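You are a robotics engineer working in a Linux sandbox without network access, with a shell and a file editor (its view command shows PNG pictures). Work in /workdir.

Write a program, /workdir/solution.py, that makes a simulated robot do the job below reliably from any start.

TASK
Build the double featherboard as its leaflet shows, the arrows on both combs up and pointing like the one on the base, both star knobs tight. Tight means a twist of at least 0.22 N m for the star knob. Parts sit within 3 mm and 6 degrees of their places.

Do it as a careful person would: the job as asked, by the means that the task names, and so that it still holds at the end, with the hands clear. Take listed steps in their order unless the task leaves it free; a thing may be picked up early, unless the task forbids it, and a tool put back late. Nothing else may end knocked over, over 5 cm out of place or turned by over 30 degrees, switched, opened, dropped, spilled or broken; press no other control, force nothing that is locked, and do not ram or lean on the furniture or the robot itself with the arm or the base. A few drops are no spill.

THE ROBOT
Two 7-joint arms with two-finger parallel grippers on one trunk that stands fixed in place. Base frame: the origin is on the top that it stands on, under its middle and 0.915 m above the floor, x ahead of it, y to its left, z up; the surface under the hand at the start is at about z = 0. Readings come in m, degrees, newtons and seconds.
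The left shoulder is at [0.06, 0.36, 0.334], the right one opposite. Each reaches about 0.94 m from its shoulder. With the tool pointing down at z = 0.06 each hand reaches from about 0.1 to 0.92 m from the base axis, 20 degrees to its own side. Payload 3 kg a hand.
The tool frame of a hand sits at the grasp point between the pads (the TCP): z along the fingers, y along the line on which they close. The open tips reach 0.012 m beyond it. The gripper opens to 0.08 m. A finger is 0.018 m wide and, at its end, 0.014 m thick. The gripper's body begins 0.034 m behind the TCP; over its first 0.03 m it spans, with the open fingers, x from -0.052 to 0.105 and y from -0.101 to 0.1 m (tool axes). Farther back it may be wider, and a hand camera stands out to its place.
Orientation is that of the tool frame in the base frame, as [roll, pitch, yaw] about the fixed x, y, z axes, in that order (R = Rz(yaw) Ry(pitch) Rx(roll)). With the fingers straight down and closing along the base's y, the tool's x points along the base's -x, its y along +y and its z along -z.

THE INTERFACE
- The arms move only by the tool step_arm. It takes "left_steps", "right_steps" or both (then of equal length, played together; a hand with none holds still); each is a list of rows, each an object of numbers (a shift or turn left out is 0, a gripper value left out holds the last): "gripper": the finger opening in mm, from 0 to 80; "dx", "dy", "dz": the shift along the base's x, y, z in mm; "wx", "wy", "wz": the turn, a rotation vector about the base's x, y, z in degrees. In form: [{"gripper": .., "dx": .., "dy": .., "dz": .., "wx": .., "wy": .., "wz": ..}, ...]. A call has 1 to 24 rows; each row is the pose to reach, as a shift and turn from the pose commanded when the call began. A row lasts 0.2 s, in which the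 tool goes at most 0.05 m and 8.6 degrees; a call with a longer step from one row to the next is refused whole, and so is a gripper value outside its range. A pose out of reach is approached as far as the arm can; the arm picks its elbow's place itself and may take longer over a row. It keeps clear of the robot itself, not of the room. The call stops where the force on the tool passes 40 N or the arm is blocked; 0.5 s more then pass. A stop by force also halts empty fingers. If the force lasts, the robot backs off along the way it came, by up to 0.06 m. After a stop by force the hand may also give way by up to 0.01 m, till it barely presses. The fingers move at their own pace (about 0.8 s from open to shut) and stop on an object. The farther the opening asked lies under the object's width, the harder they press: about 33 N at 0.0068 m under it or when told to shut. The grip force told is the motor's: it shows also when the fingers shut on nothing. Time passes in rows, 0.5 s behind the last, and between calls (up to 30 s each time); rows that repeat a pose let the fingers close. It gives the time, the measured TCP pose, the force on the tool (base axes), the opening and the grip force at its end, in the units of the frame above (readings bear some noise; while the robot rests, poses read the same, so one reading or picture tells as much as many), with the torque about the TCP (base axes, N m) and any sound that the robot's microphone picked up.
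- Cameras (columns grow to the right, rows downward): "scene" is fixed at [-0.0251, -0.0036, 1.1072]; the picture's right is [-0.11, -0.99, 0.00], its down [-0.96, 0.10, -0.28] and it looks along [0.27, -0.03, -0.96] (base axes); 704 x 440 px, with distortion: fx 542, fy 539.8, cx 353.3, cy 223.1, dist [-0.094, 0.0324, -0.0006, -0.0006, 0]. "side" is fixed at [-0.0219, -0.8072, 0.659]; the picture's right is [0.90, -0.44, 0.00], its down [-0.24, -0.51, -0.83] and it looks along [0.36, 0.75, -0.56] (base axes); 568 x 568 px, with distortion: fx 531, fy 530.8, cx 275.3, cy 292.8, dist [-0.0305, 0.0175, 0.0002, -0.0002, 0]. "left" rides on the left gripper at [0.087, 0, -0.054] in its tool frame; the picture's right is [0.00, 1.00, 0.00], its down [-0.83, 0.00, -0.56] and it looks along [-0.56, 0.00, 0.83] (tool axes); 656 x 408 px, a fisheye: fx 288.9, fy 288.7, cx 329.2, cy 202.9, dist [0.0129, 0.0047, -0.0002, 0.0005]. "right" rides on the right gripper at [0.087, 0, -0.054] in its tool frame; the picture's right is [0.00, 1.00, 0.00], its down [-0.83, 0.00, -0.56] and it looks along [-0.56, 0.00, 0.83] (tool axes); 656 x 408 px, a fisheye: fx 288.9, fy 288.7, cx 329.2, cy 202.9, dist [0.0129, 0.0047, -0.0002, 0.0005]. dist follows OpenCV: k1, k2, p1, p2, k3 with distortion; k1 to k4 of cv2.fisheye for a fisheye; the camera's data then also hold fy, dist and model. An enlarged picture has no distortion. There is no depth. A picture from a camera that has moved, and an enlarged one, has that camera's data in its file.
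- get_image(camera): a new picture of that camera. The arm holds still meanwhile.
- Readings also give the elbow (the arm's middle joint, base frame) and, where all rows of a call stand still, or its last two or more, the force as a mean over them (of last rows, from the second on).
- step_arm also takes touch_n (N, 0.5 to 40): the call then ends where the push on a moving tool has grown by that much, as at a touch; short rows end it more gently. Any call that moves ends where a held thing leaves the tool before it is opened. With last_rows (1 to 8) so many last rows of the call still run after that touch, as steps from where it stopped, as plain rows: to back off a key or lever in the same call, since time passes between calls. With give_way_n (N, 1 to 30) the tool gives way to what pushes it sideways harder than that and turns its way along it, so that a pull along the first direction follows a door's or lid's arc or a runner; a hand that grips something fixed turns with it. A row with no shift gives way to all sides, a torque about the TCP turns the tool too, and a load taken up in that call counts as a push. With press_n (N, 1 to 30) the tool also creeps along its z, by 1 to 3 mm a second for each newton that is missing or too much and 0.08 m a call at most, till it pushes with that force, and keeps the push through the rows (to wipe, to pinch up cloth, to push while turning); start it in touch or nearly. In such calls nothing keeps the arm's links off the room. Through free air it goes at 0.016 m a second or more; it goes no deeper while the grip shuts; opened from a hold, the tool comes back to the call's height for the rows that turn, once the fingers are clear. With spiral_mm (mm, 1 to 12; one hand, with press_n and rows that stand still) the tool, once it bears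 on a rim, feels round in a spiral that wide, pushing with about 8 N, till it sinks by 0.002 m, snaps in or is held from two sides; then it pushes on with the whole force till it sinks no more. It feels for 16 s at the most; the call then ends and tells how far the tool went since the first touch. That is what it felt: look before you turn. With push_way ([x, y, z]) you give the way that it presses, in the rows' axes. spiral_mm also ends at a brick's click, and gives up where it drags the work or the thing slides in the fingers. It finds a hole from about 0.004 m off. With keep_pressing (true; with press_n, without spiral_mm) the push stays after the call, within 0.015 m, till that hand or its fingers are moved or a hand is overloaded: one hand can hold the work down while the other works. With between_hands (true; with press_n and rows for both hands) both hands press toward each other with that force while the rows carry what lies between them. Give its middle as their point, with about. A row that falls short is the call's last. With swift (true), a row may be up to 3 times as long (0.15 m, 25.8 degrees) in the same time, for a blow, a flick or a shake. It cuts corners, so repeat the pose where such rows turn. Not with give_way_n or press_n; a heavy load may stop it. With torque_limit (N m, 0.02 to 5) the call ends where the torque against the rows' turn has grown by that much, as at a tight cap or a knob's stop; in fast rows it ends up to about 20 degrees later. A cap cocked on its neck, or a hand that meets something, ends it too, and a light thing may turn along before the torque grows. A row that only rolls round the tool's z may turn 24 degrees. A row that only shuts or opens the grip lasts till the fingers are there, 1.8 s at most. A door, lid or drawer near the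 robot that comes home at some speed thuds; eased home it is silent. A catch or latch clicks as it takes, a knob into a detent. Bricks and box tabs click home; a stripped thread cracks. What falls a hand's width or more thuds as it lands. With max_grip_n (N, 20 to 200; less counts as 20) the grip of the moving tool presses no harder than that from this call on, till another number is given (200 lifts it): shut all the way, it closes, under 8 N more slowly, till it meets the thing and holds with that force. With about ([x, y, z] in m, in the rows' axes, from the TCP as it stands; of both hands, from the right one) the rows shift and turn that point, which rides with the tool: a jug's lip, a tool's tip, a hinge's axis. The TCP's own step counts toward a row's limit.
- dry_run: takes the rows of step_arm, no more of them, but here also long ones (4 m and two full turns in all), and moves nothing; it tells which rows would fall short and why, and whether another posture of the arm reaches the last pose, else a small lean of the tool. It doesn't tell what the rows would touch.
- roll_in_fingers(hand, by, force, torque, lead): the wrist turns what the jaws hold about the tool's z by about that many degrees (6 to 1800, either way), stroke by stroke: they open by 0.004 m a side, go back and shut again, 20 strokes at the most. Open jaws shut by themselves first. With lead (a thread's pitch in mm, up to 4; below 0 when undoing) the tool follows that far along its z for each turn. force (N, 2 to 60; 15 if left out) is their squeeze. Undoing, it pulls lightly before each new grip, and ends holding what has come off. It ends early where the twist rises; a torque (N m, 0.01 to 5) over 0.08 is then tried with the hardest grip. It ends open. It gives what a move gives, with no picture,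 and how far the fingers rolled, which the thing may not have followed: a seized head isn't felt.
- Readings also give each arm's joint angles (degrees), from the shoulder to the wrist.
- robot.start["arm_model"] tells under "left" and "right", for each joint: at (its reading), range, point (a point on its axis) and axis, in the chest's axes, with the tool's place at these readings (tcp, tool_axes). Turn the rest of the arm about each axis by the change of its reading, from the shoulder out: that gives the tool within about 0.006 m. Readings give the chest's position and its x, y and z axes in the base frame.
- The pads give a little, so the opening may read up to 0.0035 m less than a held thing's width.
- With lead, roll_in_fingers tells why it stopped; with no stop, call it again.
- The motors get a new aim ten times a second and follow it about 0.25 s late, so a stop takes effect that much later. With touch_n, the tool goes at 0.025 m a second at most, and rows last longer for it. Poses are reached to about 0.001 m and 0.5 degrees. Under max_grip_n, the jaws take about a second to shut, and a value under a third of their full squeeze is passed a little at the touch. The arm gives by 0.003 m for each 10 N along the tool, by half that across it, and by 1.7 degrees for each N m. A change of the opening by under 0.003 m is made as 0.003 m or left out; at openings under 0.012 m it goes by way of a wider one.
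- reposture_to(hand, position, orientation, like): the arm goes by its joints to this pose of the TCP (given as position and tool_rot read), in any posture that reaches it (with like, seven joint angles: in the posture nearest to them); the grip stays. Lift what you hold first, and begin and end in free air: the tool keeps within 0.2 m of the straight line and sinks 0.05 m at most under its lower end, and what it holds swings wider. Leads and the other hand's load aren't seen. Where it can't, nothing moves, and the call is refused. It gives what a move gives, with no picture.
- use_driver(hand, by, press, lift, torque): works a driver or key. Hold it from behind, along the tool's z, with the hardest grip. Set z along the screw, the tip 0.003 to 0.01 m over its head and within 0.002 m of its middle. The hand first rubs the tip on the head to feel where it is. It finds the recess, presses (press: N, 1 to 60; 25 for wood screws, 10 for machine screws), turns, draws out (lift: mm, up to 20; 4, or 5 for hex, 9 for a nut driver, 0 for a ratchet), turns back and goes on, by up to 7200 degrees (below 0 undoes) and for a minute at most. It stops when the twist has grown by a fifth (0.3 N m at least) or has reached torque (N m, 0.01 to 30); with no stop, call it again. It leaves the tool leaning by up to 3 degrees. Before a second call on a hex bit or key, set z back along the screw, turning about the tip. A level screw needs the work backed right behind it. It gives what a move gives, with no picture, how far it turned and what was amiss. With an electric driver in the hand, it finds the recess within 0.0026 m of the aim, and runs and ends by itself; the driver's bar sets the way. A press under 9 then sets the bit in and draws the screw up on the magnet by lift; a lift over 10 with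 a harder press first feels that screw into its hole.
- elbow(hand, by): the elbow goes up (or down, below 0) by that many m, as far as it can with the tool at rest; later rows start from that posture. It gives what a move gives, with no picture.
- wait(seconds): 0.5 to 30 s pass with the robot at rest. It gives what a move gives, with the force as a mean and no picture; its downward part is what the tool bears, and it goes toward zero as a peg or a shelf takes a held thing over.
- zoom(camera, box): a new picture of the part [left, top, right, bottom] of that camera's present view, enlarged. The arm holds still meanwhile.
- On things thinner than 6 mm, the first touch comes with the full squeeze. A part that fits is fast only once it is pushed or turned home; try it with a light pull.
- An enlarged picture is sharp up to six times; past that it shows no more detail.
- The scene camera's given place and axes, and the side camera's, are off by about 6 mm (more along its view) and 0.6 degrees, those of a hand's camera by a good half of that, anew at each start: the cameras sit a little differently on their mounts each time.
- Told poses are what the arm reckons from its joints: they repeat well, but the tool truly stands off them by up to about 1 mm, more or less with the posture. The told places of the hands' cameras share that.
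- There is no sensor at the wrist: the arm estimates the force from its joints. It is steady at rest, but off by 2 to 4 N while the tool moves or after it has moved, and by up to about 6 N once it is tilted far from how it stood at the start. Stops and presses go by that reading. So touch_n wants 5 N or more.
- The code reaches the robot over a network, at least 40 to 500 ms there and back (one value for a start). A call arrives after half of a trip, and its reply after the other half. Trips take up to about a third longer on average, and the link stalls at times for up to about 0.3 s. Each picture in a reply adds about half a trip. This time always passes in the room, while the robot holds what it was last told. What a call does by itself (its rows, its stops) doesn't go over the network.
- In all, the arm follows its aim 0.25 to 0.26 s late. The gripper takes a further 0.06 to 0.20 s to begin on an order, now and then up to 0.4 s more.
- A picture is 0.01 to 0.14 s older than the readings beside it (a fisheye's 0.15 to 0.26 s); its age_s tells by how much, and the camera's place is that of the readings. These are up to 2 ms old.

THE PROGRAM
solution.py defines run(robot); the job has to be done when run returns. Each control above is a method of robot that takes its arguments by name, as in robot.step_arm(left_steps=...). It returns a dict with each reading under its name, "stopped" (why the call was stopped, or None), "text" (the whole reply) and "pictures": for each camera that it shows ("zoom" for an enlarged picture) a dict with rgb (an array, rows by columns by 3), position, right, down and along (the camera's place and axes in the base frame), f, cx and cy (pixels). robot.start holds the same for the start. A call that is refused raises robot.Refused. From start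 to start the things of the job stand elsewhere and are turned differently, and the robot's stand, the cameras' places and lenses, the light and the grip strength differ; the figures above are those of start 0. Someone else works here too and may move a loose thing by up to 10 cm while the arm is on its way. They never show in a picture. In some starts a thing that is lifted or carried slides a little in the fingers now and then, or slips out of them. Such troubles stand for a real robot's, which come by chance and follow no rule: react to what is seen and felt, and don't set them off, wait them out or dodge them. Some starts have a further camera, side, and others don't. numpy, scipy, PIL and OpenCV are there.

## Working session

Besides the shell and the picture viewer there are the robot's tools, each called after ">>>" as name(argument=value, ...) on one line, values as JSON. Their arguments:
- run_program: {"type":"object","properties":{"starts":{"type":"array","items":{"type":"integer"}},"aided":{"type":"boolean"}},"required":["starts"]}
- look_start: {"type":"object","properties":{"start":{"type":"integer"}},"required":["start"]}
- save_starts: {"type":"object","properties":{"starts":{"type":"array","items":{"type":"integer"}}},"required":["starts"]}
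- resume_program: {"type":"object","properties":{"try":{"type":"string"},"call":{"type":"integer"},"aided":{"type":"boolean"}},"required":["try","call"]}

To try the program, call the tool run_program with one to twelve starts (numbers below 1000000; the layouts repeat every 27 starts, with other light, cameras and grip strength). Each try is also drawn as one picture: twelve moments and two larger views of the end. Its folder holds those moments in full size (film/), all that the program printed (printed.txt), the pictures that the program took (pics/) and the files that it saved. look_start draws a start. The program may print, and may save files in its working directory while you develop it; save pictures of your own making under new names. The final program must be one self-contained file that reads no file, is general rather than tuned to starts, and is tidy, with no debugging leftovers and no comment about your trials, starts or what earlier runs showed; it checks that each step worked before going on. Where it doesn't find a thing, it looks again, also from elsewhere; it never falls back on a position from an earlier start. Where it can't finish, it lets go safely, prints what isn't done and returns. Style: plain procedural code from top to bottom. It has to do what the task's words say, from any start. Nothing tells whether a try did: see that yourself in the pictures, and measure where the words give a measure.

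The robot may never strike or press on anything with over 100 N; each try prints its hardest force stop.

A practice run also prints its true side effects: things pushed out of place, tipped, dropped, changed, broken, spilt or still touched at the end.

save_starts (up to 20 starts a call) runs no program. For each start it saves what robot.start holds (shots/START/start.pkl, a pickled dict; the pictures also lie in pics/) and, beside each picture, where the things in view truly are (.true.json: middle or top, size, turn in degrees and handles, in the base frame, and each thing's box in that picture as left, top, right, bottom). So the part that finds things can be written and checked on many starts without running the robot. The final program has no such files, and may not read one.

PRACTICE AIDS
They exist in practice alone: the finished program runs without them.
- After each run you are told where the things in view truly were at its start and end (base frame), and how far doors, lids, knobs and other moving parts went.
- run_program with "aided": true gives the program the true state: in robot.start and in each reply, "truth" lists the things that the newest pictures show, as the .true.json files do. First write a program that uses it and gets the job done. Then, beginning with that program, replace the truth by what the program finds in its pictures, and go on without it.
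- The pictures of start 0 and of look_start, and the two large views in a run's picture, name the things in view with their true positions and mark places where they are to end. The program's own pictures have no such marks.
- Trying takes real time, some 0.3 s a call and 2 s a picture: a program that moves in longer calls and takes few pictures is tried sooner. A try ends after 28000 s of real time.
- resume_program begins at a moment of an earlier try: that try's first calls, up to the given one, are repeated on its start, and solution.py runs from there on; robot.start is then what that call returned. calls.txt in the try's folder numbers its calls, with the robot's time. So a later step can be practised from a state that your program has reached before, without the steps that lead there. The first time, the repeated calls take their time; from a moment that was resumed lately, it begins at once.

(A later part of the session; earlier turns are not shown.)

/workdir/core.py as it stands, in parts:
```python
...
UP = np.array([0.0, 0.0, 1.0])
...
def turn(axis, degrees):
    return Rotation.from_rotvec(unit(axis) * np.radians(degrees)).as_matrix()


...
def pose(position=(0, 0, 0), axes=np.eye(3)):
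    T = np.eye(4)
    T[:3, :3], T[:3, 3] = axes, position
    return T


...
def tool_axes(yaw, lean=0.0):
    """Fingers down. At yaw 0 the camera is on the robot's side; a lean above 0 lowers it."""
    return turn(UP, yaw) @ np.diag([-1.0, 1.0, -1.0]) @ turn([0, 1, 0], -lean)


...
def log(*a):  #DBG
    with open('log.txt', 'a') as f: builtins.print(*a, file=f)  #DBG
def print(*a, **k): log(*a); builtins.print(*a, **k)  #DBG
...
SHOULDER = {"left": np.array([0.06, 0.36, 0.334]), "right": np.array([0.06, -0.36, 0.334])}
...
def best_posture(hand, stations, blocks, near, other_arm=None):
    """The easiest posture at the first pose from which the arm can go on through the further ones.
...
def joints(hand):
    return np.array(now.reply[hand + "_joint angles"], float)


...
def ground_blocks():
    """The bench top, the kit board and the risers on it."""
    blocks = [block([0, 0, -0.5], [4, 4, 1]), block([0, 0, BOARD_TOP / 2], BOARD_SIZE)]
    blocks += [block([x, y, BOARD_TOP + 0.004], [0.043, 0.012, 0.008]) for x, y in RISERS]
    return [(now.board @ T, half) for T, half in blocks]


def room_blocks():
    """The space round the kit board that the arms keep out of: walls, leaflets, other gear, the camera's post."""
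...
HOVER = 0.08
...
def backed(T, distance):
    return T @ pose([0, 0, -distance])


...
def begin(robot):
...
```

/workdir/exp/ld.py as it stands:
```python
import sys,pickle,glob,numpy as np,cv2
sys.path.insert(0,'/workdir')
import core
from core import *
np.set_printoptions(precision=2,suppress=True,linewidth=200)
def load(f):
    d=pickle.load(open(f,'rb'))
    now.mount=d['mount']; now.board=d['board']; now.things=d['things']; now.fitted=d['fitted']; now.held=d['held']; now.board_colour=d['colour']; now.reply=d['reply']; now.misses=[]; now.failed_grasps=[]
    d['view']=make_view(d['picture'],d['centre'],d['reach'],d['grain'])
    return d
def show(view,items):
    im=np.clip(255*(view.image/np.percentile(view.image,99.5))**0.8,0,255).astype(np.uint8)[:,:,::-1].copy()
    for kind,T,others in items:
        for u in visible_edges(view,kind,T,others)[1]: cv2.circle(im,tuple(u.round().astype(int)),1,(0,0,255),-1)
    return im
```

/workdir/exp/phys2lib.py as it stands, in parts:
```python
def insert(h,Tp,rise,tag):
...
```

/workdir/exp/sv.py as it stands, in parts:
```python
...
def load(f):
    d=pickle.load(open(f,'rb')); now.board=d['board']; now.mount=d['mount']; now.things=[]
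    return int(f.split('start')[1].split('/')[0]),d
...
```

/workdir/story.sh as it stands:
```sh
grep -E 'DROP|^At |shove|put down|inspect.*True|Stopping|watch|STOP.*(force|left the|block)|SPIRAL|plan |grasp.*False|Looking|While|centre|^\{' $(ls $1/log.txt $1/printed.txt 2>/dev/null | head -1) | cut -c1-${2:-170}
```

View /workdir/viz/a.png

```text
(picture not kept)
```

```bash
cd /workdir && cat src/d_see.py
```

```text
# ---------------------------------------------------------------- pictures

def camera_pose(picture):
    """Where the camera truly is: the told place, mended by what is known of its mount."""
    u, _, vt = np.linalg.svd(np.array([picture["right"], picture["down"], picture["along"]], float).T)
    return pose(picture["position"], u @ vt) @ now.mount[picture["camera"]]


def through_lens(picture, points):
    """Pixels of points given in the camera's frame."""
    x, y, z = np.moveaxis(points, -1, 0)
    if picture.get("model") == "fisheye":
        k, r = picture["dist"], np.hypot(x, y) + 1e-12
        t = np.arctan2(r, z)
        scale = t * (1 + k[0] * t ** 2 + k[1] * t ** 4 + k[2] * t ** 6 + k[3] * t ** 8) / r
        a, b = x * scale, y * scale
    else:
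        a, b = x / np.maximum(z, 1e-6), y / np.maximum(z, 1e-6)
        if "dist" in picture:
            k1, k2, p1, p2, k3 = picture["dist"]
            r2 = np.minimum(a * a + b * b, 2.0)
            scale = 1 + k1 * r2 + k2 * r2 ** 2 + k3 * r2 ** 3
            a, b = (a * scale + 2 * p1 * a * b + p2 * (r2 + 2 * a * a),
                    b * scale + 2 * p2 * a * b + p1 * (r2 + 2 * b * b))
    return np.stack([picture["f"] * a + picture["cx"], picture.get("fy", picture["f"]) * b + picture["cy"]], -1)


def pixels(picture, points):
    return through_lens(picture, apply(inverse(camera_pose(picture)), points))


def sample(image, uv):
    uv = uv.astype(np.float32)
    return cv2.remap(image, uv[..., 0], uv[..., 1], cv2.INTER_LINEAR, borderMode=cv2.BORDER_REPLICATE)


def in_picture(picture, uv, border=3):
    height, width = picture["rgb"].shape[:2]
    inside = ((uv > border) & (uv < np.array([width, height]) - border - 1)).all(-1)
    if picture.get("model") == "fisheye":
        inside &= np.hypot(uv[..., 0] - picture["cx"], uv[..., 1] - picture["cy"]) < 1.08 * picture["f"]
    return inside


def make_view(picture, centre, reach, grain, level=False):
    """What lies within reach of centre, redrawn as by a plain camera with pixels of that grain (m) there.

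    That camera is aimed at centre; for a level view it looks straight down, so that the scale is the same all over.
    """
    C = camera_pose(picture)
    z = -UP if level else unit(centre - C[:3, 3])
    x = unit(np.cross(-np.eye(3)[0] if level else C[:3, 1], z))
    aim = np.array([x, np.cross(z, x), z]).T
    target, half = (centre - C[:3, 3]) @ aim / grain, int(reach / grain)
    across = np.arange(-half, half + 1.0)
    rays = np.stack(np.broadcast_arrays(across[None], across[:, None], 0.0), -1) + target
    uv = through_lens(picture, rays @ aim.T @ C[:3, :3])
    stretch = np.linalg.norm(uv[half, half + 1] - uv[half, half])
    image = cv2.GaussianBlur(picture["rgb"].astype(np.float32), (0, 0), max(0.6, 0.8 * stretch))
    image, valid = sample(image, uv), in_picture(picture, uv)
    dx, dy = (cv2.Sobel(image, -1, *d, scale=1 / 8) for d in ((1, 0), (0, 1)))
    energy = (dx * dx + dy * dy).sum(-1)
    noise = np.sqrt(np.percentile(energy[valid], 40)) + 0.05 if valid.any() else 1.0
    field = np.stack([(dx * dx - dy * dy).sum(-1), 2 * (dx * dy).sum(-1)], -1) / (energy + (4 * noise) ** 2)[..., None]
    field = (field * valid[..., None]).astype(np.float32)
    return Record(picture=picture, T=pose(C[:3, 3], aim), f=target[2], origin=half - target[:2], half=half,
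                  grain=grain, image=image, valid=valid, free=valid.copy(), noise=noise,
                  soft=cv2.GaussianBlur(field, (0, 0), 0.8))


def view_pixels(view, points):
    inside = apply(inverse(view.T), points)
    return view.f * inside[..., :2] / inside[..., 2:] + view.origin


def view_rays(view, uv):
    return np.concatenate([uv - view.origin, np.full_like(uv[..., :1], view.f)], -1) @ view.T[:3, :3].T


def on_plane(view, uv, point, normal=UP):
    """Where the rays of these pixels meet the plane through that point."""
    rays = view_rays(view, np.asarray(uv, float))
    return view.T[:3, 3] + rays * ((point - view.T[:3, 3]) @ normal) / (rays @ normal)[..., None]


# ---------------------------------------------------------------- fitting shapes to pictures

def behind_blocks(points, eye, blocks, grow):
    """Which points have a block between themselves and the eye."""
    if not len(blocks):
        return np.zeros(len(points), bool)
    T, half = (np.array(column) for column in zip(*blocks))
    start, half = (points - T[:, None, :3, 3]) @ T[:, :3, :3], half[:, None] + grow
    way = (eye - points) @ T[:, :3, :3] + 1e-12
    near, far = (-half - start) / way, (half - start) / way
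    enter, leave = np.minimum(near, far).max(-1), np.maximum(near, far).min(-1)
    return ((enter < leave) & (leave > 0) & (enter < 1)).any(0)


def behind_shape(points, eye, kind, T, grow):
    """Which points are hidden by a part at pose T."""
    form = SHAPES[kind]
    points, eye = apply(inverse(T), points), apply(inverse(T), eye)
    hidden = behind_blocks(points, eye, form.slabs, grow)
    way = eye - points + 1e-12
    for y, radius, lobes, z0, z1 in form.rounds:
        ends = np.sort((np.array([z0 - grow, z1 + grow]) - points[:, 2:]) / way[:, 2:], 1)
        nearest = -((points[:, :2] - [0, y]) * way[:, :2]).sum(1) / (way[:, :2] ** 2).sum(1)
        span = (radius + lobes) / np.linalg.norm(way[:, :2], axis=1)
        enter = np.maximum(np.maximum(ends[:, 0], 0), nearest - span)
        leave = np.minimum(ends[:, 1], nearest + span)
        on_way = points[:, None, :2] - [0, y] + np.linspace(enter, leave, 9).T[..., None] * way[:, None, :2]
        rim = radius + grow + lobes * np.cos(6 * np.arctan2(on_way[..., 1], on_way[..., 0]))
        hidden |= (enter < leave) & (np.linalg.norm(on_way, axis=-1) < rim).any(1)
    return hidden


def in_view(view, uv):
    at = np.clip(uv.round().astype(int), 0, 2 * view.half)
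    return (np.abs(uv - view.half) < view.half - 3).all(1) & view.valid[at[:, 1], at[:, 0]]


def uncovered(view, points, kind, T, others):
    """Which of these points on a part are hidden neither by the hands nor by other parts."""
    eye = view.T[:3, 3]
    clear = ~behind_blocks(points, eye, in_the_way(view.picture["hiders"], eye, T, kind), 0.0)
    for thing in others:
        if in_the_way(blocks_of([thing]), eye, T, kind):
            clear &= ~behind_shape(points, eye, thing.kind, thing.T, -0.0002)
    return clear


def visible_edges(view, kind, T, others=()):
    """The edge points of a part that this view shows: places, pixels, normals in the picture, the share not hidden."""
    edges, eye = SHAPES[kind].edges, view.T[:3, 3]
    towards = apply(inverse(T), eye) - edges[:, :3]
    front_1, front_2 = (towards * edges[:, 6:9]).sum(1) > 0, (towards * edges[:, 9:12]).sum(1) > 0
    rows = np.flatnonzero((front_1 != front_2) | (front_1 & (edges[:, 12] > 0)))
    points = apply(T, edges[rows, :3])
    uv = view_pixels(view, points)
    along = view_pixels(view, points + 1e-4 * edges[rows, 3:6] @ T[:3, :3].T) - uv
    shown = in_view(view, uv) & (np.linalg.norm(along, axis=1) > 0.3e-4 / view.grain)
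    shown = np.flatnonzero(shown & ~behind_shape(points, eye, kind, T, -0.0004))
    shown = shown[np.unique(uv[shown].round().astype(int) // 3 @ [1, 9999], return_index=True)[1]]
    for part in riders(kind, T):
        shown = shown[~behind_shape(points[shown], eye, part.kind, part.T, 0.0005)]
    whole, shown = len(shown), shown[uncovered(view, points[shown], kind, T, others)]
    return points[shown], uv[shown], unit(along[shown][:, ::-1] * [1, -1]), len(shown) / max(whole, 1)


def in_the_way(blocks, eye, T, kind):
    """Those of the blocks that may stand between the eye and a part."""
    middle = middle_of(kind, T)
    return blocks if behind_blocks(middle[None], eye, blocks, SHAPES[kind].radius)[0] else []


def doubled(normals):
    return np.c_[normals[:, 0] ** 2 - normals[:, 1] ** 2, 2 * normals[:, 0] * normals[:, 1]]


def edge_offsets(view, kind, T, search, others=()):
    """For each visible edge point: its place, the way across it, how far off the picture's edge is, a weight."""
    points, uv, normals, share = visible_edges(view, kind, T, others)
    if len(points) < 6:
        return np.zeros((0, 3)), np.zeros((0, 3)), np.zeros(0), np.zeros(0), 0.0
    steps = np.arange(-search - 2, search + 2.1, 0.5)
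    lines = uv[:, None] + steps[None, :, None] * normals[:, None]
    beside = (normals[:, ::-1] * [1, -1])[:, None]
    strips = [sample(view.image, lines + k * beside) for k in (-1.5, 0, 1.5)]
    profile = sum(strips) / 3
    across = np.linalg.norm(profile[:, 2:] - profile[:, :-2], axis=-1)
    lengthwise = np.linalg.norm(strips[2] - strips[0], axis=-1)[:, 1:-1] / 3
    steps = steps[1:-1]
    peak = (across[:, 1:-1] >= across[:, :-2]) & (across[:, 1:-1] > across[:, 2:])
    clutter = 9 * lengthwise ** 2 + (3 * view.noise) ** 2 + (0.012 * profile[:, 1:-1, 1]) ** 2
    quality = across ** 2 / (across ** 2 + clutter)
    merit = (quality * across ** 0.3 * np.exp(-(steps / search) ** 2))[:, 1:-1] * peak
    i, k = np.arange(len(points)), merit.argmax(1) + 1
    before, top, after = across[i, k - 1], across[i, k], across[i, k + 1]
    offset = steps[k] + 0.25 * np.clip((after - before) / np.maximum(2 * top - before - after, 1e-6), -1, 1)
    depth = (points - view.T[:3, 3]) @ view.T[:3, 2]
    way = np.c_[normals, -((uv - view.origin) * normals).sum(1) / view.f] @ view.T[:3, :3].T
    return points, way, offset * depth / view.f, quality[i, k] * peak.any(1), share


def support(view, kind, T, others=()):
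    """How well the picture bears out a part's edges, from 0 to 1, going by the direction in which it does so least."""
    points, ways, offsets, weights, share = edge_offsets(view, kind, T, 2.0, others)
    if len(offsets) < 20:
        return 0.0
    compass, borne = view.T[:3, :2] @ circle(1, 12).T, weights * np.exp(-(offsets / (1.3 * view.grain)) ** 2)
    directions = unit(ways @ compass) ** 2
    least = (borne @ directions / directions.sum(0)).min()
    if kind == "spacer":
        # Any corner in the picture bears out half of its boxy outline, so each half has to do its share.
        halves = (points - points.mean(0)) @ compass > 0
        least = min(least, 1.4 * (borne @ halves / halves.sum(0)).min())
    return least * min(1.0, share / 0.35, len(offsets) / (70 if kind in LARGE else 20))


def refine(view, kind, start, slack, frame=np.eye(3), searches=(8, 5, 4, 3, 2, 2), others=()):
    """Moves a part's pose till its edges lie on the picture's edges, which it seeks so many pixels wide.

    slack says how far it may stray from the start: three shifts (mm), three turns (degrees), in the frame's axes.
    """
    T, stiffness = start, np.diag(np.r_[np.array(slack[:3]) / 1000, np.radians(slack[3:])] ** -2.0)
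    for search in searches:
        middle = middle_of(kind, T)
        strayed = np.r_[(middle - middle_of(kind, start)) @ frame,
                        Rotation.from_matrix(T[:3, :3] @ start[:3, :3].T).as_rotvec() @ frame]
        points, way, offsets, weights, _ = edge_offsets(view, kind, T, search, others)
        weights = weights / (1 + (offsets / (0.35 * search * view.grain)) ** 2) ** 2 / (2 * view.grain) ** 2
        J = np.c_[way @ frame, np.cross(points - middle, way) @ frame]
        pull = J.T @ (weights * offsets) - stiffness @ strayed
        step = np.linalg.solve(stiffness + J.T @ (J * weights[:, None]), pull)
        T = pose(middle) @ nudge(np.r_[frame @ step[:3], frame @ step[3:]]) @ pose(-middle) @ T
    return T


def middle_of(kind, T):
    return apply(T, SHAPES[kind].middle)


def slide_match(view, kind, T, within, others=(), normal=UP, landmarks=()):
    """Slides a part's outline over the view, together with those of the landmarks that are fitted on it.

    Returns the best match and the pose, moved in a plane, that gives it.
    """
    _, uv, normals, share = visible_edges(view, kind, T, others)
    if len(uv) < 15 or share < 0.2:
        return 0.0, T
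    for part in landmarks:
        _, more_uv, more_normals, _ = visible_edges(view, part.kind, T @ part.T, others)
        uv, normals = np.vstack([uv, more_uv]), np.vstack([normals, more_normals])
    span = int(within / view.grain)
    at = uv.round().astype(int)
    low = at.min(0)
    stencil = np.zeros((*(at.max(0) - low + 1)[::-1], 2), np.float32)
    np.add.at(stencil, (at[:, 1] - low[1], at[:, 0] - low[0]), doubled(normals) / len(uv))
    corner = np.maximum(low - span, 0)
    region = view.soft[corner[1]:low[1] + stencil.shape[0] + span, corner[0]:low[0] + stencil.shape[1] + span]
    _, best, _, where = cv2.minMaxLoc(cv2.matchTemplate(region, stencil, cv2.TM_CCORR))
    middle = middle_of(kind, T)
    found = on_plane(view, view_pixels(view, middle) + corner + where - low, middle, normal)
    return best * min(1.0, share / 0.5), shifted(T, found - middle)
```

```bash
cd /workdir && sh story.sh runs/043_start179 200 | tail -42; grep -n "STOP" runs/043_start179/log.txt | cut -c1-220
```

```text
[214] plan right spacer plan_fitting lean 10 yaw 1 cost 20 139
[222] plan left spacer plan_fitting lean 0 yaw -15 cost 0 186
[270] inspect left second spacer 0.60 True off [ 0.3095  0.0149 -0.1528] tilt 0.2 yaw 0.0
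[270] plan left comb plan_handover lean 10 yaw -90 cost 20 271
[332] STOP reposture_to stopped (right hand): the held thing left the tool; the commanded pose is now the measured one
At the upper comb: a comb slipped out of the right hand
[360] plan left comb plan_fitting lean 0 yaw -90 cost 71 55
[394] SPIRAL {} [-0.9 -0.1 74.4] [] [0.2, 1.9, 0.9]
[399] centre [-1.4 -1.4 53.7] 0.4353042857847459
[405] inspect left upper comb 0.71 True off [-0.6 -0.9  2.9] tilt 17.3 yaw -0.1
[405] plan left washer plan_fitting lean 0 yaw -15 cost 106 237
[444] inspect left first washer 0.82 True off [-0.1  0.3  1. ] tilt 6.4 yaw 0.0
[444] plan right washer plan_fitting lean 0 yaw 15 cost 23 200
[485] inspect right second washer 0.72 True off [-0.8  0.3 -0.1] tilt 0.6 yaw -0.0
[485] plan right knob plan_fitting lean 0 yaw -29 cost 0 37
[509] STOP reposture_to stopped (right hand): the held thing left the tool; the commanded pose is now the measured one
At the first knob: a knob slipped out of the right hand
[540] plan left knob plan_setting_down lean 1 yaw 1 cost 40 238
[570] put down left knob tilt 4 at [ 0.3319 -0.2692  0.0247] lean 48
[586] plan left knob plan_fitting lean 4 yaw -45 cost 0 132
[636] inspect left first knob 0.65 True off [-0.   0.2  6.3] tilt 0.1 yaw 50.5
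[641] inspect left first knob 0.63 True off [0.  0.2 6.2] tilt 0.1 yaw 50.5
[819] inspect left first knob 0.48 True off [-0.1189  0.1746 -0.511 ] tilt 0.1 yaw 23.8
[819] watch 0.65 [-1.9  0.  -0.3] tilt 0.3 yaw -0.0
[819] plan right knob plan_handover lean 10 yaw -84 cost 119 374
[907] inspect left second knob 0.60 True off [ 0.1 -0.3  6.2] tilt 0.1 yaw 16.8
[911] inspect left second knob 0.59 True off [ 0.2 -0.5  6.1] tilt 0.1 yaw 16.8
[937] STOP step_arm stopped in row 18 (left hand): the force on the tool passed its limit at 40 N (the readings are from after the stop); the commanded pose is now the me
[984] STOP step_arm stopped in row 12 (left hand): the force on the tool passed its limit at 40 N (the readings are from after the stop); the commanded pose is now the me
[1013] inspect left second knob 0.60 True off [ 0.1 -0.1  4.7] tilt 0.1 yaw 30.3
[1017] inspect left second knob 0.60 True off [ 0.1 -0.4  4.3] tilt 0.1 yaw 30.2
[1084] STOP step_arm stopped in row 18 (left hand): the force on the tool passed its limit at 40 N (the readings are from after the stop); the commanded pose is now the me
[1134] STOP step_arm stopped in row 16 (left hand): the force on the tool passed its limit at 40 N (the readings are from after the stop); the commanded pose is now the me
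[1165] inspect left second knob 0.60 True off [-0.1529 -0.208   0.6217] tilt 0.1 yaw 8.1
[1170] inspect left second knob 0.63 True off [ 0.0948 -0.3912  0.2056] tilt 0.0 yaw 8.4
[1221] inspect left second knob 0.62 True off [-0.1135 -0.1164 -0.2815] tilt 0.0 yaw 43.0
[1225] inspect left second knob 0.57 True off [ 0.0274 -0.4152 -0.6321] tilt 0.0 yaw 43.0
[1253] inspect left second knob 0.58 True off [ 0.2515 -0.3096 -0.5398] tilt 0.1 yaw 38.5
[1253] watch 0.68 [-1.8 -0.7 -0.5] tilt 0.4 yaw -0.4
[1258] inspect left first knob 0.49 True off [-0.1419  0.1952 -0.651 ] tilt 0.0 yaw 23.9
[1280] inspect left first knob 0.57 True off [ 0.1209  0.5099 -0.5459] tilt 0.0 yaw 21.0
[1280] watch 0.68 [-1.9  0.4 -0.4] tilt 0.4 yaw 0.2
57:[332] STOP reposture_to stopped (right hand): the held thing left the tool; the commanded pose is now the measured one
103:[509] STOP reposture_to stopped (right hand): the held thing left the tool; the commanded pose is now the measured one
137:[800] STOP step_arm stopped in row 5 (left hand): the torque grew by the amount asked; the commanded pose is now the measured one
158:[937] STOP step_arm stopped in row 18 (left hand): the force on the tool passed its limit at 40 N (the readings are from after the stop); the commanded pose is now the me
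162:[984] STOP step_arm stopped in row 12 (left hand): the force on the tool passed its limit at 40 N (the readings are from after the stop); the commanded pose is now the me
173:[1084] STOP step_arm stopped in row 18 (left hand): the force on the tool passed its limit at 40 N (the readings are from after the stop); the commanded pose is now the me
177:[1134] STOP step_arm stopped in row 16 (left hand): the force on the tool passed its limit at 40 N (the readings are from after the stop); the commanded pose is now the me
185:[1195] STOP step_arm stopped in row 12 (left hand): the torque grew by the amount asked; the commanded pose is now the measured one
192:[1235] STOP step_arm stopped in row 4 (left hand): the torque grew by the amount asked; the commanded pose is now the measured one
```

```bash
cd /workdir && for s in 184 187; do echo == $s; grep -n -B9 -A12 "is not seen to sit" runs/043_start$s/log.txt | cut -c1-210; done; echo == 176; grep -B4 -A3 "no proper" runs/043_start176/log.txt | cut -c1-210;  echo == 180; grep -B4 -A14 "no proper" runs/043_start180/log.txt | cut -c1-210
```

```text
== 184
12-[66] SPIRAL {} [-0.2 -1.  78.5] [] [-0.5, 0.1, 6.8]
13-[72] STOP step_arm stopped in row 3 (right hand): it sank and bears again, or is held from two sides; the commanded pose is now the measured one
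14-[72] SPIRAL {'spiral_mm': 3} [ 0.8  1.9 26.4] ['the right tool went since the first touch: [0.0, 0.0014, -0.0515]'] [0.1, 1.0, 1.3]
15-[76] seated [ 1.2  2.1 16.9] goal 0.016 stopped in row 9 (right hand): the force on the tool changed by as much as was asked; the commanded pose now lies on the row's line, as far along as the tool got
16-[77] base right 0.55 at [0.3105 0.0001 0.0118] moved [1.2 1.7 0.7] yaw 0.8
17-[77] held right comb 0.12 0.62 shift [ 0.2387  0.1231 -0.1905] turn [ 0.1  5.  -0.1]
18-[77] centre [-0.3 -0.7 16.6] -0.5793299947027959
19-[82] base right 0.48 at [ 0.3099 -0.0016  0.012 ] moved [-0.6 -1.7  0.1] yaw 0.7
20-[82] inspect right lower comb 0.12 False off [-0.7 -0.3 -0.2] tilt 1.1 yaw 1.1
21:At the lower comb: the lower comb is not seen to sit in its place
22-[90] scan left [0.3094 0.0012 0.012 ] [('comb', [413, 236, 26], 180, 0.58), ('spacer', [184, -357, 11], 91, 0.63), ('knob', [287, -402, 18], 90, 0.49), ('washer', [357, -233, 21], 0, 0.83), ('spacer', [415, 
23-[106] base left 0.44 at [0.3088 0.0006 0.0122] moved [0.2507 0.3926 0.4082] yaw 0.2
24-[106] inspect left lower comb 0.26 False off [-0.1  0.5  3.3] tilt 15.0 yaw -0.3
25-[106] comb on base [(np.float64(0.77), [321, 0, 34], 0), (np.float64(0.77), [321, 0, 34], 0), (np.float64(0.41), [324, 0, 38], 22), (np.float64(0.12), [328, -4, 15], 177), (np.float64(0.62), [321, 0, 34], 18
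26-[106] on top left [('base', [286, 0, 28], 0, 0.57), ('comb', [321, 0, 34], 0, 0.77)]
27-[106] plan left comb plan_fitting lean 10 yaw -91 cost 84 164
28-[117] hover left comb 0.71 then 0.49 colour True at [ 0.3227 -0.0005  0.0352] moved [ 1.8 -0.3  1.3] tilt 0
29-[126] grasp left comb True opening 0.0555 off [0.8 0.4 0.2]
30-[131] base left 0.54 at [0.3108 0.0061 0.0108] moved [ 2.   5.6 -1.4] yaw 3.0
31-[131] held left comb 0.63 0.63 shift [-0.4343  0.3771  0.5322] turn [ 0.2389 -0.1205 -0.3045]
32-[131] fitting left yaw 0 drop 0.0 cost -36
33-[138] over the stud [-0.8  0.2  4.7]
== 187
13-[84] SPIRAL {} [-0.7 -0.8 75.5] [] [-0.9, -3.1, -1.3]
14-[90] seated [-0.7 -0.9 17.5] goal 0.016 stopped in row 7 (right hand): the force on the tool changed by as much as was asked; the commanded pose now lies on the row's line, as far along as the tool got
15-[92] base right 0.00 at [0.2595 0.0506 0.0116] moved [ 0.8 -1.4  0.8] yaw -0.2
16-[92] base right 0.00 at [0.2553 0.0528 0.013 ] moved [-3.4  0.8  2.3] yaw -1.1
17-[92] base right 0.00 at [0.2564 0.0571 0.0114] moved [-2.3  5.2  0.7] yaw 3.1
18-[92] held right comb 0.56 0.56 shift [-0.5  0.  -1.2] turn [-0.5 -0.9  0.2]
19-[92] centre [-0.7 -0.7 18.7] 0.06394369042950204
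20-[98] base right 0.51 at [0.2593 0.0509 0.0112] moved [ 0.6 -1.   0.5] yaw -0.3
21-[98] inspect right lower comb 0.75 False off [-2.1 -0.1  0.2] tilt 0.1 yaw 0.3
22:At the lower comb: the lower comb is not seen to sit in its place
23-[107] scan left [0.2605 0.0513 0.012 ] [('comb', [365, 286, 27], 180, 0.56), ('knob', [281, -400, 12], 180, 0.58), ('knob', [391, -203, 23], 3, 0.66), ('washer', [310, -186, 21], 0, 0.87), ('spacer', [441, -
24-[116] base left 0.52 at [0.2596 0.0508 0.0122] moved [-0.2552  0.2607  0.4496] yaw 0.4
25-[116] inspect left lower comb 0.73 False off [-2.   0.5 -0.9] tilt 0.2 yaw 0.0
26-[116] on top left [('base', [237, 51, 28], 0, 0.54), ('comb', [272, 51, 34], 0, 2.0)]
27-[116] plan right comb plan_fitting lean 10 yaw -270 cost 79 172
28-[124] hover right comb 0.77 then 0.75 colour True at [0.2716 0.0503 0.0352] moved [-0.4 -1.   1. ] tilt 0
29-[134] grasp right comb True opening 0.0554 off [-0.001   0.1723 -0.1827]
30-[139] base right 0.55 at [0.2595 0.0448 0.0111] moved [-0.1 -6.  -1.1] yaw -2.4
31-[139] held right comb 0.56 0.56 shift [ 0.9  0.8 -0.1] turn [0.9 0.1 0.3]
32-[139] fitting right yaw 0 drop 0.0 cost -30
33-[146] over the stud [-0.5  0.5  4.7]
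34-[148] lowered [ 0.3  0.8 79.3] stopped in row 6 (right hand): the force on the tool changed by as much as was asked; the commanded pose now lies on the row's line, as far along as the tool got
== 176
[187] inspect right first spacer 0.62 True off [-0.0214 -0.396  -0.0041] tilt 0.1 yaw 0.0
[187] plan left spacer plan_fitting lean 0 yaw -45 cost 3 105
[198] hover left spacer 0.82 then 0.83 colour True at [0.4031 0.1723 0.022 ] moved [ 0.1 -1.1  0. ] tilt 0
[211] grasp left spacer True opening 0.0 off [-0.5846 -0.1748  0.2154]
At the second spacer: the left hand got no proper hold of a spacer
[220] scan left [0.4029 0.1734 0.012 ] [('knob', [230, -308, 24], 3, 0.53), ('washer', [360, -185, 21], 0, 0.79), ('washer', [270, -185, 21], 1, 0.9), ('knob', [190, -131, 12], 2, 0.62), ('comb', [414, 286, 28]
[237] base left 0.53 at [0.3093 0.05   0.0124] moved [-1.2 -0.2  0.4] yaw 0.2
[237] inspect left second spacer 0.08 False off [-0.1028  0.3389 -0.0565] tilt 0.3 yaw -0.0
== 180
[454] inspect left second washer 0.78 True off [1.  0.1 1.1] tilt 8.6 yaw -0.0
[454] plan left knob plan_fitting lean 0 yaw 0 cost 0 180
[460] hover left knob 0.48 then 0.44 colour True at [ 0.3034 -0.3176  0.024 ] moved [-2.6 -0.   0.8] tilt 0
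[472] grasp left knob True opening 0.0 off [-0.5  0.8  0. ]
At the first knob: the left hand got no proper hold of a knob
[486] scan right [ 0.3059 -0.3176  0.012 ] [('base', [236, 1, 28], 0, 0.43), ('knob', [371, -125, 24], 2, 0.52), ('knob', [364, -318, 23], 3, 0.71)]
[486] plan left knob plan_fitting lean 3 yaw -120 cost 0 197
[517] hover left knob 0.59 then 0.55 colour True at [ 0.3679 -0.3169  0.024 ] moved [3.7 1.4 0.6] tilt 0
[527] grasp left knob True opening 0.0351 off [ 0.324  -0.2363 -0.1766]
[535] base left 0.47 at [0.259  0.0006 0.012 ] moved [-0.0004 -0.0353  0.0591] yaw -0.4
[535] held left knob 0.08 0.36 shift [0.6 0.6 6.2] turn [-0.3  9.1  0.6]
At the first knob: the knob cannot be fitted as it sits in the hand
[539] held left knob 0.38 0.46 shift [-1.1  0.2  0.3] turn [-0.1544 -0.2544 -0.1127]
[539] put down left knob tilt 1 at [ 0.2803 -0.1578  0.0242] lean 8
[560] scan left [0.259  0.0006 0.012 ] [('base', [235, 0, 28], 0, 0.55), ('knob', [277, -159, 24], 0, 0.62), ('knob', [372, -128, 24], 1, 0.56)]
[571] base left 0.58 at [0.2577 0.0006 0.0122] moved [-0.1565  0.2403  0.4971] yaw -0.1
[571] inspect left first knob 0.09 False off [ 0.  -0.   4.7] tilt 0.0 yaw 37.4
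[571] on top left [('base', [235, 1, 28], 0, 0.55)]
[571] plan left knob plan_fitting lean 0 yaw -45 cost 0 78
```

```bash
cd /workdir && sed -n 143,198p runs/043_start179/log.txt | cut -c1-200
```

```text
[819] plan right knob plan_handover lean 10 yaw -84 cost 119 374
[831] hover right knob 0.31 then 0.22 colour True at [ 0.3521 -0.0447  0.024 ] moved [-1.5 -0.3 -0.2] tilt 180
[847] grasp right knob True opening 0.0179 off [-0.8  0.4 -0.3]
[861] held right knob 0.15 0.29 shift [-4.1 -0.2  3. ] turn [-0.3 -4.9  0.9]
[870] grasp left knob True opening 0.0372 off [ 0.0192 -0.3726  0.2988]
[884] base left 0.51 at [0.3101 0.0498 0.012 ] moved [-0.2195  0.3066  0.038 ] yaw -0.2
[884] held left knob 0.12 0.20 shift [-0.588  -0.3548  0.3359] turn [ 0.1  0.5 -0.9]
[884] fitting left yaw 0 drop 0 cost -40
[892] over the stud [-0.  -0.3  4.3]
[895] lowered [-0.1 45.7 72.4] stopped in row 10 (left hand): the force on the tool changed by as much as was asked; the commanded pose now lies on the row's line, as far along as the tool got
[907] base left 0.43 at [0.3102 0.0509 0.0119] moved [ 0.2  1.2 -0.1] yaw 0.9
[907] inspect left second knob 0.60 True off [ 0.1 -0.3  6.2] tilt 0.1 yaw 16.8
[911] base left 0.57 at [0.3101 0.0512 0.012 ] moved [-0.1323  0.2746  0.0309] yaw 1.0
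[911] inspect left second knob 0.59 True off [ 0.2 -0.5  6.1] tilt 0.1 yaw 16.8
[924] stroke left 17 -162 snug False to go 6.1 opening 0.0357 twist 0.05 [-5.5, 3.4, 12.5]
[937] STOP step_arm stopped in row 18 (left hand): the force on the tool passed its limit at 40 N (the readings are from after the stop); the commanded pose is now the me
[937] stroke left 17 -96 snug True to go 5.5 opening 0.0357 twist 0.04 [0.4, 0.9, 2.0]
[961] wring False [-3  4  2 -4  0  3  3  6  5  2 -5  3] [353 353 353 353 353 353 353 353 353 353 353 353 353] idle 0.05 force [-3.6, 5.2, 22.1] 20.6
[974] stroke left 59 -120 snug False to go 5.0 opening 0.0357 twist 0.08 [-5.6, 9.5, 21.3]
[984] STOP step_arm stopped in row 12 (left hand): the force on the tool passed its limit at 40 N (the readings are from after the stop); the commanded pose is now the me
[984] stroke left -1 -65 snug True to go 4.4 opening 0.0357 twist 0.05 [-2.6, 2.1, 3.8]
[1008] wring False [12  1 17 13  4  3 -4 -1 -2 -6 -5  5] [357 357 357 357 357 357 357 357 357 357 357 357 357] idle 0.03 force [-4.3, 9.9, 22.7] 20.9
[1013] base left 0.44 at [0.3118 0.0515 0.0116] moved [ 1.7  0.3 -0.4] yaw 1.1
[1013] inspect left second knob 0.60 True off [ 0.1 -0.1  4.7] tilt 0.1 yaw 30.3
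[1017] base left 0.54 at [0.3117 0.0517 0.012 ] moved [-0.1685  0.1684  0.3597] yaw 1.1
[1017] inspect left second knob 0.60 True off [ 0.1 -0.4  4.3] tilt 0.1 yaw 30.2
[1032] stroke left 31 -149 snug False to go 4.3 opening 0.0353 twist 0.05 [-4.8, 7.8, 15.5]
[1046] stroke left 31 -149 snug False to go 3.7 opening 0.0353 twist -0.03 [-5.9, 7.2, 23.0]
[1059] stroke left 30 -149 snug False to go 3.1 opening 0.0357 twist -0.13 [-4.9, 5.7, 17.1]
[1072] stroke left 30 -150 snug False to go 2.4 opening 0.0353 twist 0.07 [0.3, 5.9, 10.0]
[1084] STOP step_arm stopped in row 18 (left hand): the force on the tool passed its limit at 40 N (the readings are from after the stop); the commanded pose is now the me
[1084] stroke left 30 -84 snug True to go 1.8 opening 0.0357 twist 0.14 [-1.5, 3.3, 2.5]
[1109] wring False [-8 -6 -3 12  1  2 -3 -3 -8 16  5 14] [357 357 357 357 357 357 357 357 357 357 357 357 357] idle -0.0 force [-3.0, 3.4, 22.1] 20.7
[1120] stroke left 12 -168 snug False to go 1.3 opening 0.0357 twist 0.08 [1.2, 7.5, 14.2]
[1134] STOP step_arm stopped in row 16 (left hand): the force on the tool passed its limit at 40 N (the readings are from after the stop); the commanded pose is now the me
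[1134] stroke left 12 -87 snug True to go 0.7 opening 0.0357 twist -0.02 [-1.6, 3.2, 5.9]
[1159] wring False [10 14 10  2 -6  0  6  8 12  6  6 16] [353 353 353 353 353 353 353 353 353 353 353 353 353] idle -0.02 force [-5.9, 4.0, 23.2] 20.6
[1165] base left 0.48 at [0.3134 0.0524 0.0116] moved [ 1.7  0.7 -0.4] yaw 0.5
[1165] inspect left second knob 0.60 True off [-0.1529 -0.208   0.6217] tilt 0.1 yaw 8.1
[1170] base left 0.57 at [0.313  0.0526 0.012 ] moved [-0.3705  0.241   0.375 ] yaw 0.5
[1170] inspect left second knob 0.63 True off [ 0.0948 -0.3912  0.2056] tilt 0.0 yaw 8.4
[1183] stroke left 9 -171 snug False to go 0.2 opening 0.0353 twist -0.08 [-7.6, 7.0, 25.9]
[1195] STOP step_arm stopped in row 12 (left hand): the torque grew by the amount asked; the commanded pose is now the measured one
[1195] stroke left 9 -62 snug True to go -0.4 opening 0.0353 twist -0.29 [-1.8, 2.1, 9.2]
[1215] wring False [46 38 50 40 28 60 64 60 86] [357 357 357 357 357 357 357 357 357 361] idle -0.02 force [-4.7, 6.5, 22.3] 22.3
[1221] base left 0.42 at [0.3139 0.0517 0.0119] moved [ 0.9 -1.  -0.1] yaw 0.1
[1221] inspect left second knob 0.62 True off [-0.1135 -0.1164 -0.2815] tilt 0.0 yaw 43.0
[1225] base left 0.57 at [0.3136 0.0521 0.0119] moved [-0.2605  0.3864  0.0732] yaw 0.2
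[1225] inspect left second knob 0.57 True off [ 0.0274 -0.4152 -0.6321] tilt 0.0 yaw 43.0
[1235] STOP step_arm stopped in row 4 (left hand): the torque grew by the amount asked; the commanded pose is now the measured one
[1235] stroke left 43 42 snug True to go -0.6 opening 0.0357 twist -0.12 [-1.1, 2.7, 1.4]
[1247] wring True [44 64 81 53] [353 357 357 357 361] idle -0.04 force [-9.6, 6.9, 31.9] 22.2
[1253] base left 0.54 at [0.3157 0.0531 0.0119] moved [ 2.1  1.  -0.1] yaw -0.1
[1253] inspect left second knob 0.58 True off [ 0.2515 -0.3096 -0.5398] tilt 0.1 yaw 38.5
[1253] watch 0.68 [-1.8 -0.7 -0.5] tilt 0.4 yaw -0.4
[1258] base left 0.56 at [0.3156 0.0525 0.0119] moved [-0.1401 -0.5956  0.0485] yaw -0.6
```

```bash
cd /workdir && sed -n 116,140p runs/043_start179/log.txt | cut -c1-200; python3 - <<'EOF'
import pickle,glob,sys
sys.path.insert(0,'/workdir')
import core
for f in sorted(glob.glob('/workdir/runs/043_start179/v*_inspect.pkl')):
    d=pickle.load(open(f,'rb')); r=d['reply']
    if r['time_s']>600: print(round(r['time_s']),r['left_joint angles'],r['left_force'],r['left_position'])
EOF
grep -l "passed its limit" runs/0[34]*/log.txt
```

```text
[605] grasp left knob True opening 0.035 off [-0.0963  0.4708  0.321 ]
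[612] base left 0.44 at [0.3095 0.0502 0.0118] moved [0.0685 0.4081 0.1595] yaw 0.0
[612] held left knob 0.46 0.54 shift [-0.8  0.2  0.6] turn [-0.0122 -0.1254 -0.0119]
[612] fitting left yaw 0 drop 0 cost -54
[620] over the stud [ 0.1 -0.   4. ]
[623] lowered [  0.1 -44.8  73. ] stopped in row 10 (left hand): the force on the tool changed by as much as was asked; the commanded pose now lies on the row's line, as far along as the tool got
[636] base left 0.45 at [0.3095 0.0496 0.0117] moved [-0.0019 -0.5358 -0.0346] yaw -0.0
[636] inspect left first knob 0.65 True off [-0.   0.2  6.3] tilt 0.1 yaw 50.5
[641] base left 0.57 at [0.3094 0.0497 0.012 ] moved [-0.1091  0.1025  0.2232] yaw -0.2
[641] inspect left first knob 0.63 True off [0.  0.2 6.2] tilt 0.1 yaw 50.5
[655] stroke left -10 -189 snug False to go 6.2 opening 0.0353 twist -0.04 [-0.9, 5.6, 20.3]
[668] stroke left -10 -190 snug False to go 5.6 opening 0.0353 twist 0.09 [-0.2, 1.3, 17.4]
[682] stroke left -10 -190 snug False to go 4.9 opening 0.0353 twist 0.07 [-4.8, 5.9, 20.0]
[696] stroke left -11 -190 snug False to go 4.3 opening 0.0353 twist -0.07 [0.7, 2.3, 16.8]
[709] stroke left -11 -191 snug False to go 3.7 opening 0.0353 twist 0.04 [-3.8, 5.3, 18.3]
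[723] stroke left -11 -191 snug False to go 3.1 opening 0.0353 twist -0.01 [2.4, 2.1, 17.6]
[736] stroke left -11 -192 snug False to go 2.4 opening 0.0353 twist 0.15 [1.9, 2.5, 16.5]
[750] stroke left -12 -192 snug False to go 1.8 opening 0.0353 twist 0.1 [1.2, 5.8, 17.2]
[763] stroke left -12 -192 snug False to go 1.2 opening 0.0353 twist 0.12 [-3.2, 3.4, 18.2]
[776] stroke left -13 -193 snug False to go 0.6 opening 0.0353 twist 0.11 [0.4, 5.6, 18.1]
[790] stroke left -13 -193 snug False to go -0.1 opening 0.0353 twist 0.16 [0.2, 1.9, 16.5]
[800] STOP step_arm stopped in row 5 (left hand): the torque grew by the amount asked; the commanded pose is now the measured one
[800] stroke left -13 -33 snug True to go -0.7 opening 0.0353 twist 0.07 [0.1, 0.8, 1.2]
[812] wring True [45 41 34 47] [353 353 357 357 361] idle 0.05 force [-1.4, 3.4, 13.4] 22.9
[819] base left 0.57 at [0.3103 0.0495 0.0119] moved [ 0.9 -0.3 -0. ] yaw -0.2
636 [28.1, 0.7, 26.6, 149.8, -0.5, 29.8, 54.8] [0.9, 0.0, 0.5] [0.3103, 0.0055, 0.1479]
641 [28.1, 1.7, 26.6, 149.8, -1.4, 28.9, 56.1] [1.2, 0.9, 1.5] [0.3095, 0.0043, 0.1428]
819 [29.7, 1.5, 25.0, 150.0, -1.0, 28.7, 55.9] [0.8, 0.7, 0.2] [0.31, 0.0047, 0.1439]
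819 [29.7, 1.5, 25.0, 150.0, -1.0, 28.7, 55.9] [0.8, 0.7, 0.2] [0.31, 0.0047, 0.1439]
907 [-13.4, -19.9, 67.2, 160.5, 35.4, 33.2, 21.4] [-0.1, -0.4, 1.0] [0.3102, 0.0961, 0.1468]
911 [-11.9, -18.2, 65.9, 161.3, 34.0, 30.7, 22.6] [0.3, 0.0, 0.9] [0.309, 0.0959, 0.1433]
1013 [-24.4, -29.5, 81.2, 159.0, 51.5, 38.3, 10.8] [0.0, 0.3, 1.6] [0.3095, 0.0957, 0.1382]
1017 [-17.3, -21.2, 71.9, 160.4, 39.0, 32.9, 19.1] [0.2, 1.2, 1.0] [0.3108, 0.0958, 0.1427]
1165 [-23.9, -27.2, 80.0, 159.1, 48.6, 36.9, 12.5] [1.3, 1.4, 0.3] [0.311, 0.0963, 0.1382]
1170 [-16.6, -20.0, 70.4, 160.3, 36.9, 32.5, 20.2] [-0.9, 0.4, 0.0] [0.3129, 0.0973, 0.143]
1221 [-20.2, -22.1, 75.0, 160.1, 41.9, 33.2, 16.7] [1.2, 0.6, 1.3] [0.3124, 0.097, 0.1394]
1225 [-13.9, -17.9, 67.0, 160.7, 33.7, 30.9, 22.4] [1.2, 0.8, 0.4] [0.3136, 0.0962, 0.1434]
1253 [-11.4, -15.0, 63.9, 161.2, 29.1, 28.6, 25.6] [1.4, 1.3, 0.7] [0.3138, 0.0968, 0.1391]
1253 [-11.4, -15.0, 63.9, 161.2, 29.1, 28.6, 25.6] [1.4, 1.3, 0.7] [0.3138, 0.0968, 0.1391]
1258 [-0.1, 2.5, 53.5, 149.9, -4.5, 28.6, 57.5] [0.2, 1.6, 1.2] [0.3153, 0.0078, 0.1431]
1280 [4.8, 2.3, 48.7, 149.9, -4.0, 28.4, 57.2] [0.1, 0.8, 0.9] [0.3159, 0.0072, 0.1433]
1280 [4.8, 2.3, 48.7, 149.9, -4.0, 28.4, 57.2] [0.1, 0.8, 0.9] [0.3159, 0.0072, 0.1433]
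runs/043_start179/log.txt
```

```bash
cd /workdir && export OMP_NUM_THREADS=1 OPENBLAS_NUM_THREADS=1 && cat > exp/q4.py <<'EOF'
import pickle,glob,sys,re,numpy as np
sys.path.insert(0,'/workdir')
import core
rows=[]
for run in sorted(glob.glob('/workdir/runs/03[789]_*')+glob.glob('/workdir/runs/04*_*')):
    try: L=open(run+'/log.txt').read().split('\n')
    except: continue
    last=None; groups={}
    for l in L:
        m=re.match(r'\[(\d+)\] inspect (\w+) (\w+) knob',l)
        if m: last=(int(m[1]),m[2],m[3])
        m=re.match(r'\[(\d+)\] stroke (\w+) .* snug False.*\[(.*)\]',l)
        if m and last: groups.setdefault(last,[]).append([float(x) for x in m[3].split(',')])
    for (t,h,k),F in groups.items():
        if len(F)<4: continue
        f=glob.glob(f'{run}/v*_{t}_inspect.pkl')
        if not f: continue
        r=pickle.load(open(f[0],'rb'))['reply']; F=np.array(F)
        rows.append((r[h+'_joint angles'][3],r[h+'_joint angles'][5],run[-12:],h,k,np.hypot(F[:,0],F[:,1]).max(),F[:,2].max()))
for r in sorted(rows)[::-1][:24]: print(r[:5],'%.1f %.1f'%r[5:])
a=np.array([(r[0],r[5],r[6]) for r in rows])
for lo,hi in ((0,110),(110,125),(125,140),(140,150),(150,157),(157,180)):
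    s=a[(a[:,0]>=lo)&(a[:,0]<hi)]
    if len(s): print(lo,hi,len(s),s[:,1].mean().round(1),s[:,1].max().round(1),s[:,2].mean().round(1),s[:,2].max())
EOF
python3 exp/q4.py
```

```text
(168.3, 26.3, '038_start138', 'left', 'second') 12.0 13.8
(165.6, 31.2, '043_start187', 'left', 'second') 8.9 22.0
(163.2, 28.0, '041_start172', 'left', 'first') 5.9 15.6
(163.0, 26.3, '038_start155', 'left', 'first') 8.1 16.2
(162.7, 26.2, '039_start152', 'left', 'second') 8.1 17.7
(162.6, 26.6, '039_start149', 'left', 'second') 8.0 18.5
(162.5, 26.5, '042_start170', 'left', 'second') 7.5 16.6
(162.4, 26.5, '043_start176', 'left', 'second') 7.4 17.1
(162.3, 26.8, '040_start166', 'left', 'first') 9.3 17.9
(160.7, 26.9, '042_start173', 'left', 'second') 8.9 17.8
(160.4, 32.9, '043_start179', 'left', 'second') 9.3 23.0
(158.6, 26.8, '038_start142', 'left', 'first') 9.1 18.3
(157.5, 27.0, '039_start147', 'left', 'first') 7.7 20.7
(157.4, 27.2, '039_start151', 'left', 'first') 8.6 19.6
(157.4, 27.1, '043_start178', 'left', 'first') 8.8 18.5
(157.2, 27.3, '043_start177', 'left', 'first') 5.7 21.8
(156.6, 27.4, '043_start184', 'left', 'second') 7.7 21.0
(156.5, 27.0, '040_start163', 'right', 'first') 7.0 14.0
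(156.1, 27.2, '039_start158', 'left', 'second') 5.2 17.9
(156.1, 26.8, '039_start157', 'left', 'second') 10.1 18.4
(156.0, 27.4, '038_start136', 'right', 'first') 6.8 16.4
(156.0, 27.3, '042_start168', 'right', 'first') 4.9 13.3
(155.7, 27.6, '043_start185', 'left', 'second') 7.6 14.4
(155.5, 27.8, '040_start164', 'left', 'second') 6.2 15.0
110 125 10 7.0 7.7 11.9 13.5
125 140 17 6.5 9.4 13.4 17.5
140 150 37 7.3 9.7 14.3 20.3
150 157 21 7.3 10.1 16.0 21.0
157 180 16 8.3 12.0 18.4 23.0
```

```bash
cd /workdir/exp && export OMP_NUM_THREADS=1 OPENBLAS_NUM_THREADS=1 && cat > q5.py <<'EOF'
from ld import *
import pickle,time
st=pickle.load(open("/workdir/shots/"+sorted(__import__("os").listdir("/workdir/shots"))[0]+"/start.pkl","rb"))
class R: start=st
begin(R)
d=load('/workdir/runs/043_start182/v052_650_hover.pkl')
blocks=ground_blocks()+room_blocks()
for bearing in (10,40,70):
  for r in (0.26,0.28,0.29,0.30,0.31,0.32,0.34,0.7,0.74,0.78):
    p=SHOULDER['right']*[1,1,0]+r*turn(UP,bearing)[:,0]+[0,0,0.033]
    out=[]
    for yaw in (0,90,180,270):
        at=pose(p,tool_axes(yaw)); f=best_posture('right',[backed(at,HOVER),at],blocks,joints('right'))
        out.append(round(f[0]) if f else None)
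    print(bearing,r,p[:2],out)
EOF
python3 q5.py
```

```text
10 0.26 [ 0.32 -0.31] [None, None, None, None]
10 0.28 [ 0.34 -0.31] [147, 157, 144, 145]
10 0.29 [ 0.35 -0.31] [143, 150, 141, 141]
10 0.3 [ 0.36 -0.31] [145, 152, 143, 143]
10 0.31 [ 0.37 -0.31] [147, 153, 145, 145]
10 0.32 [ 0.38 -0.3 ] [70, 72, 77, 73]
10 0.34 [ 0.39 -0.3 ] [56, 58, 63, 59]
10 0.7 [ 0.75 -0.24] [None, None, None, None]
10 0.74 [ 0.79 -0.23] [None, None, None, None]
10 0.78 [ 0.83 -0.22] [None, None, None, None]
40 0.26 [ 0.26 -0.19] [None, None, None, None]
40 0.28 [ 0.27 -0.18] [141, 159, 143, 139]
40 0.29 [ 0.28 -0.17] [135, 138, 140, 134]
40 0.3 [ 0.29 -0.17] [138, 144, 140, 136]
40 0.31 [ 0.3  -0.16] [140, 146, 140, 138]
40 0.32 [ 0.31 -0.15] [81, 82, 86, 147]
40 0.34 [ 0.32 -0.14] [67, 67, 72, 181]
40 0.7 [0.6  0.09] [None, None, None, None]
40 0.74 [0.63 0.12] [None, None, None, None]
40 0.78 [0.66 0.14] [None, None, None, None]
70 0.26 [ 0.15 -0.12] [None, None, None, None]
70 0.28 [ 0.16 -0.1 ] [195, None, 211, 192]
70 0.29 [ 0.16 -0.09] [219, None, 205, 208]
70 0.3 [ 0.16 -0.08] [221, None, 228, 228]
70 0.31 [ 0.17 -0.07] [224, 207, 211, 213]
70 0.32 [ 0.17 -0.06] [106, 105, 107, 121]
70 0.34 [ 0.18 -0.04] [107, 106, 108, 146]
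70 0.7 [0.3 0.3] [121, 120, 122, 123]
70 0.74 [0.31 0.34] [154, 153, 155, 158]
70 0.78 [0.33 0.37] [211, 211, 212, 213]
```

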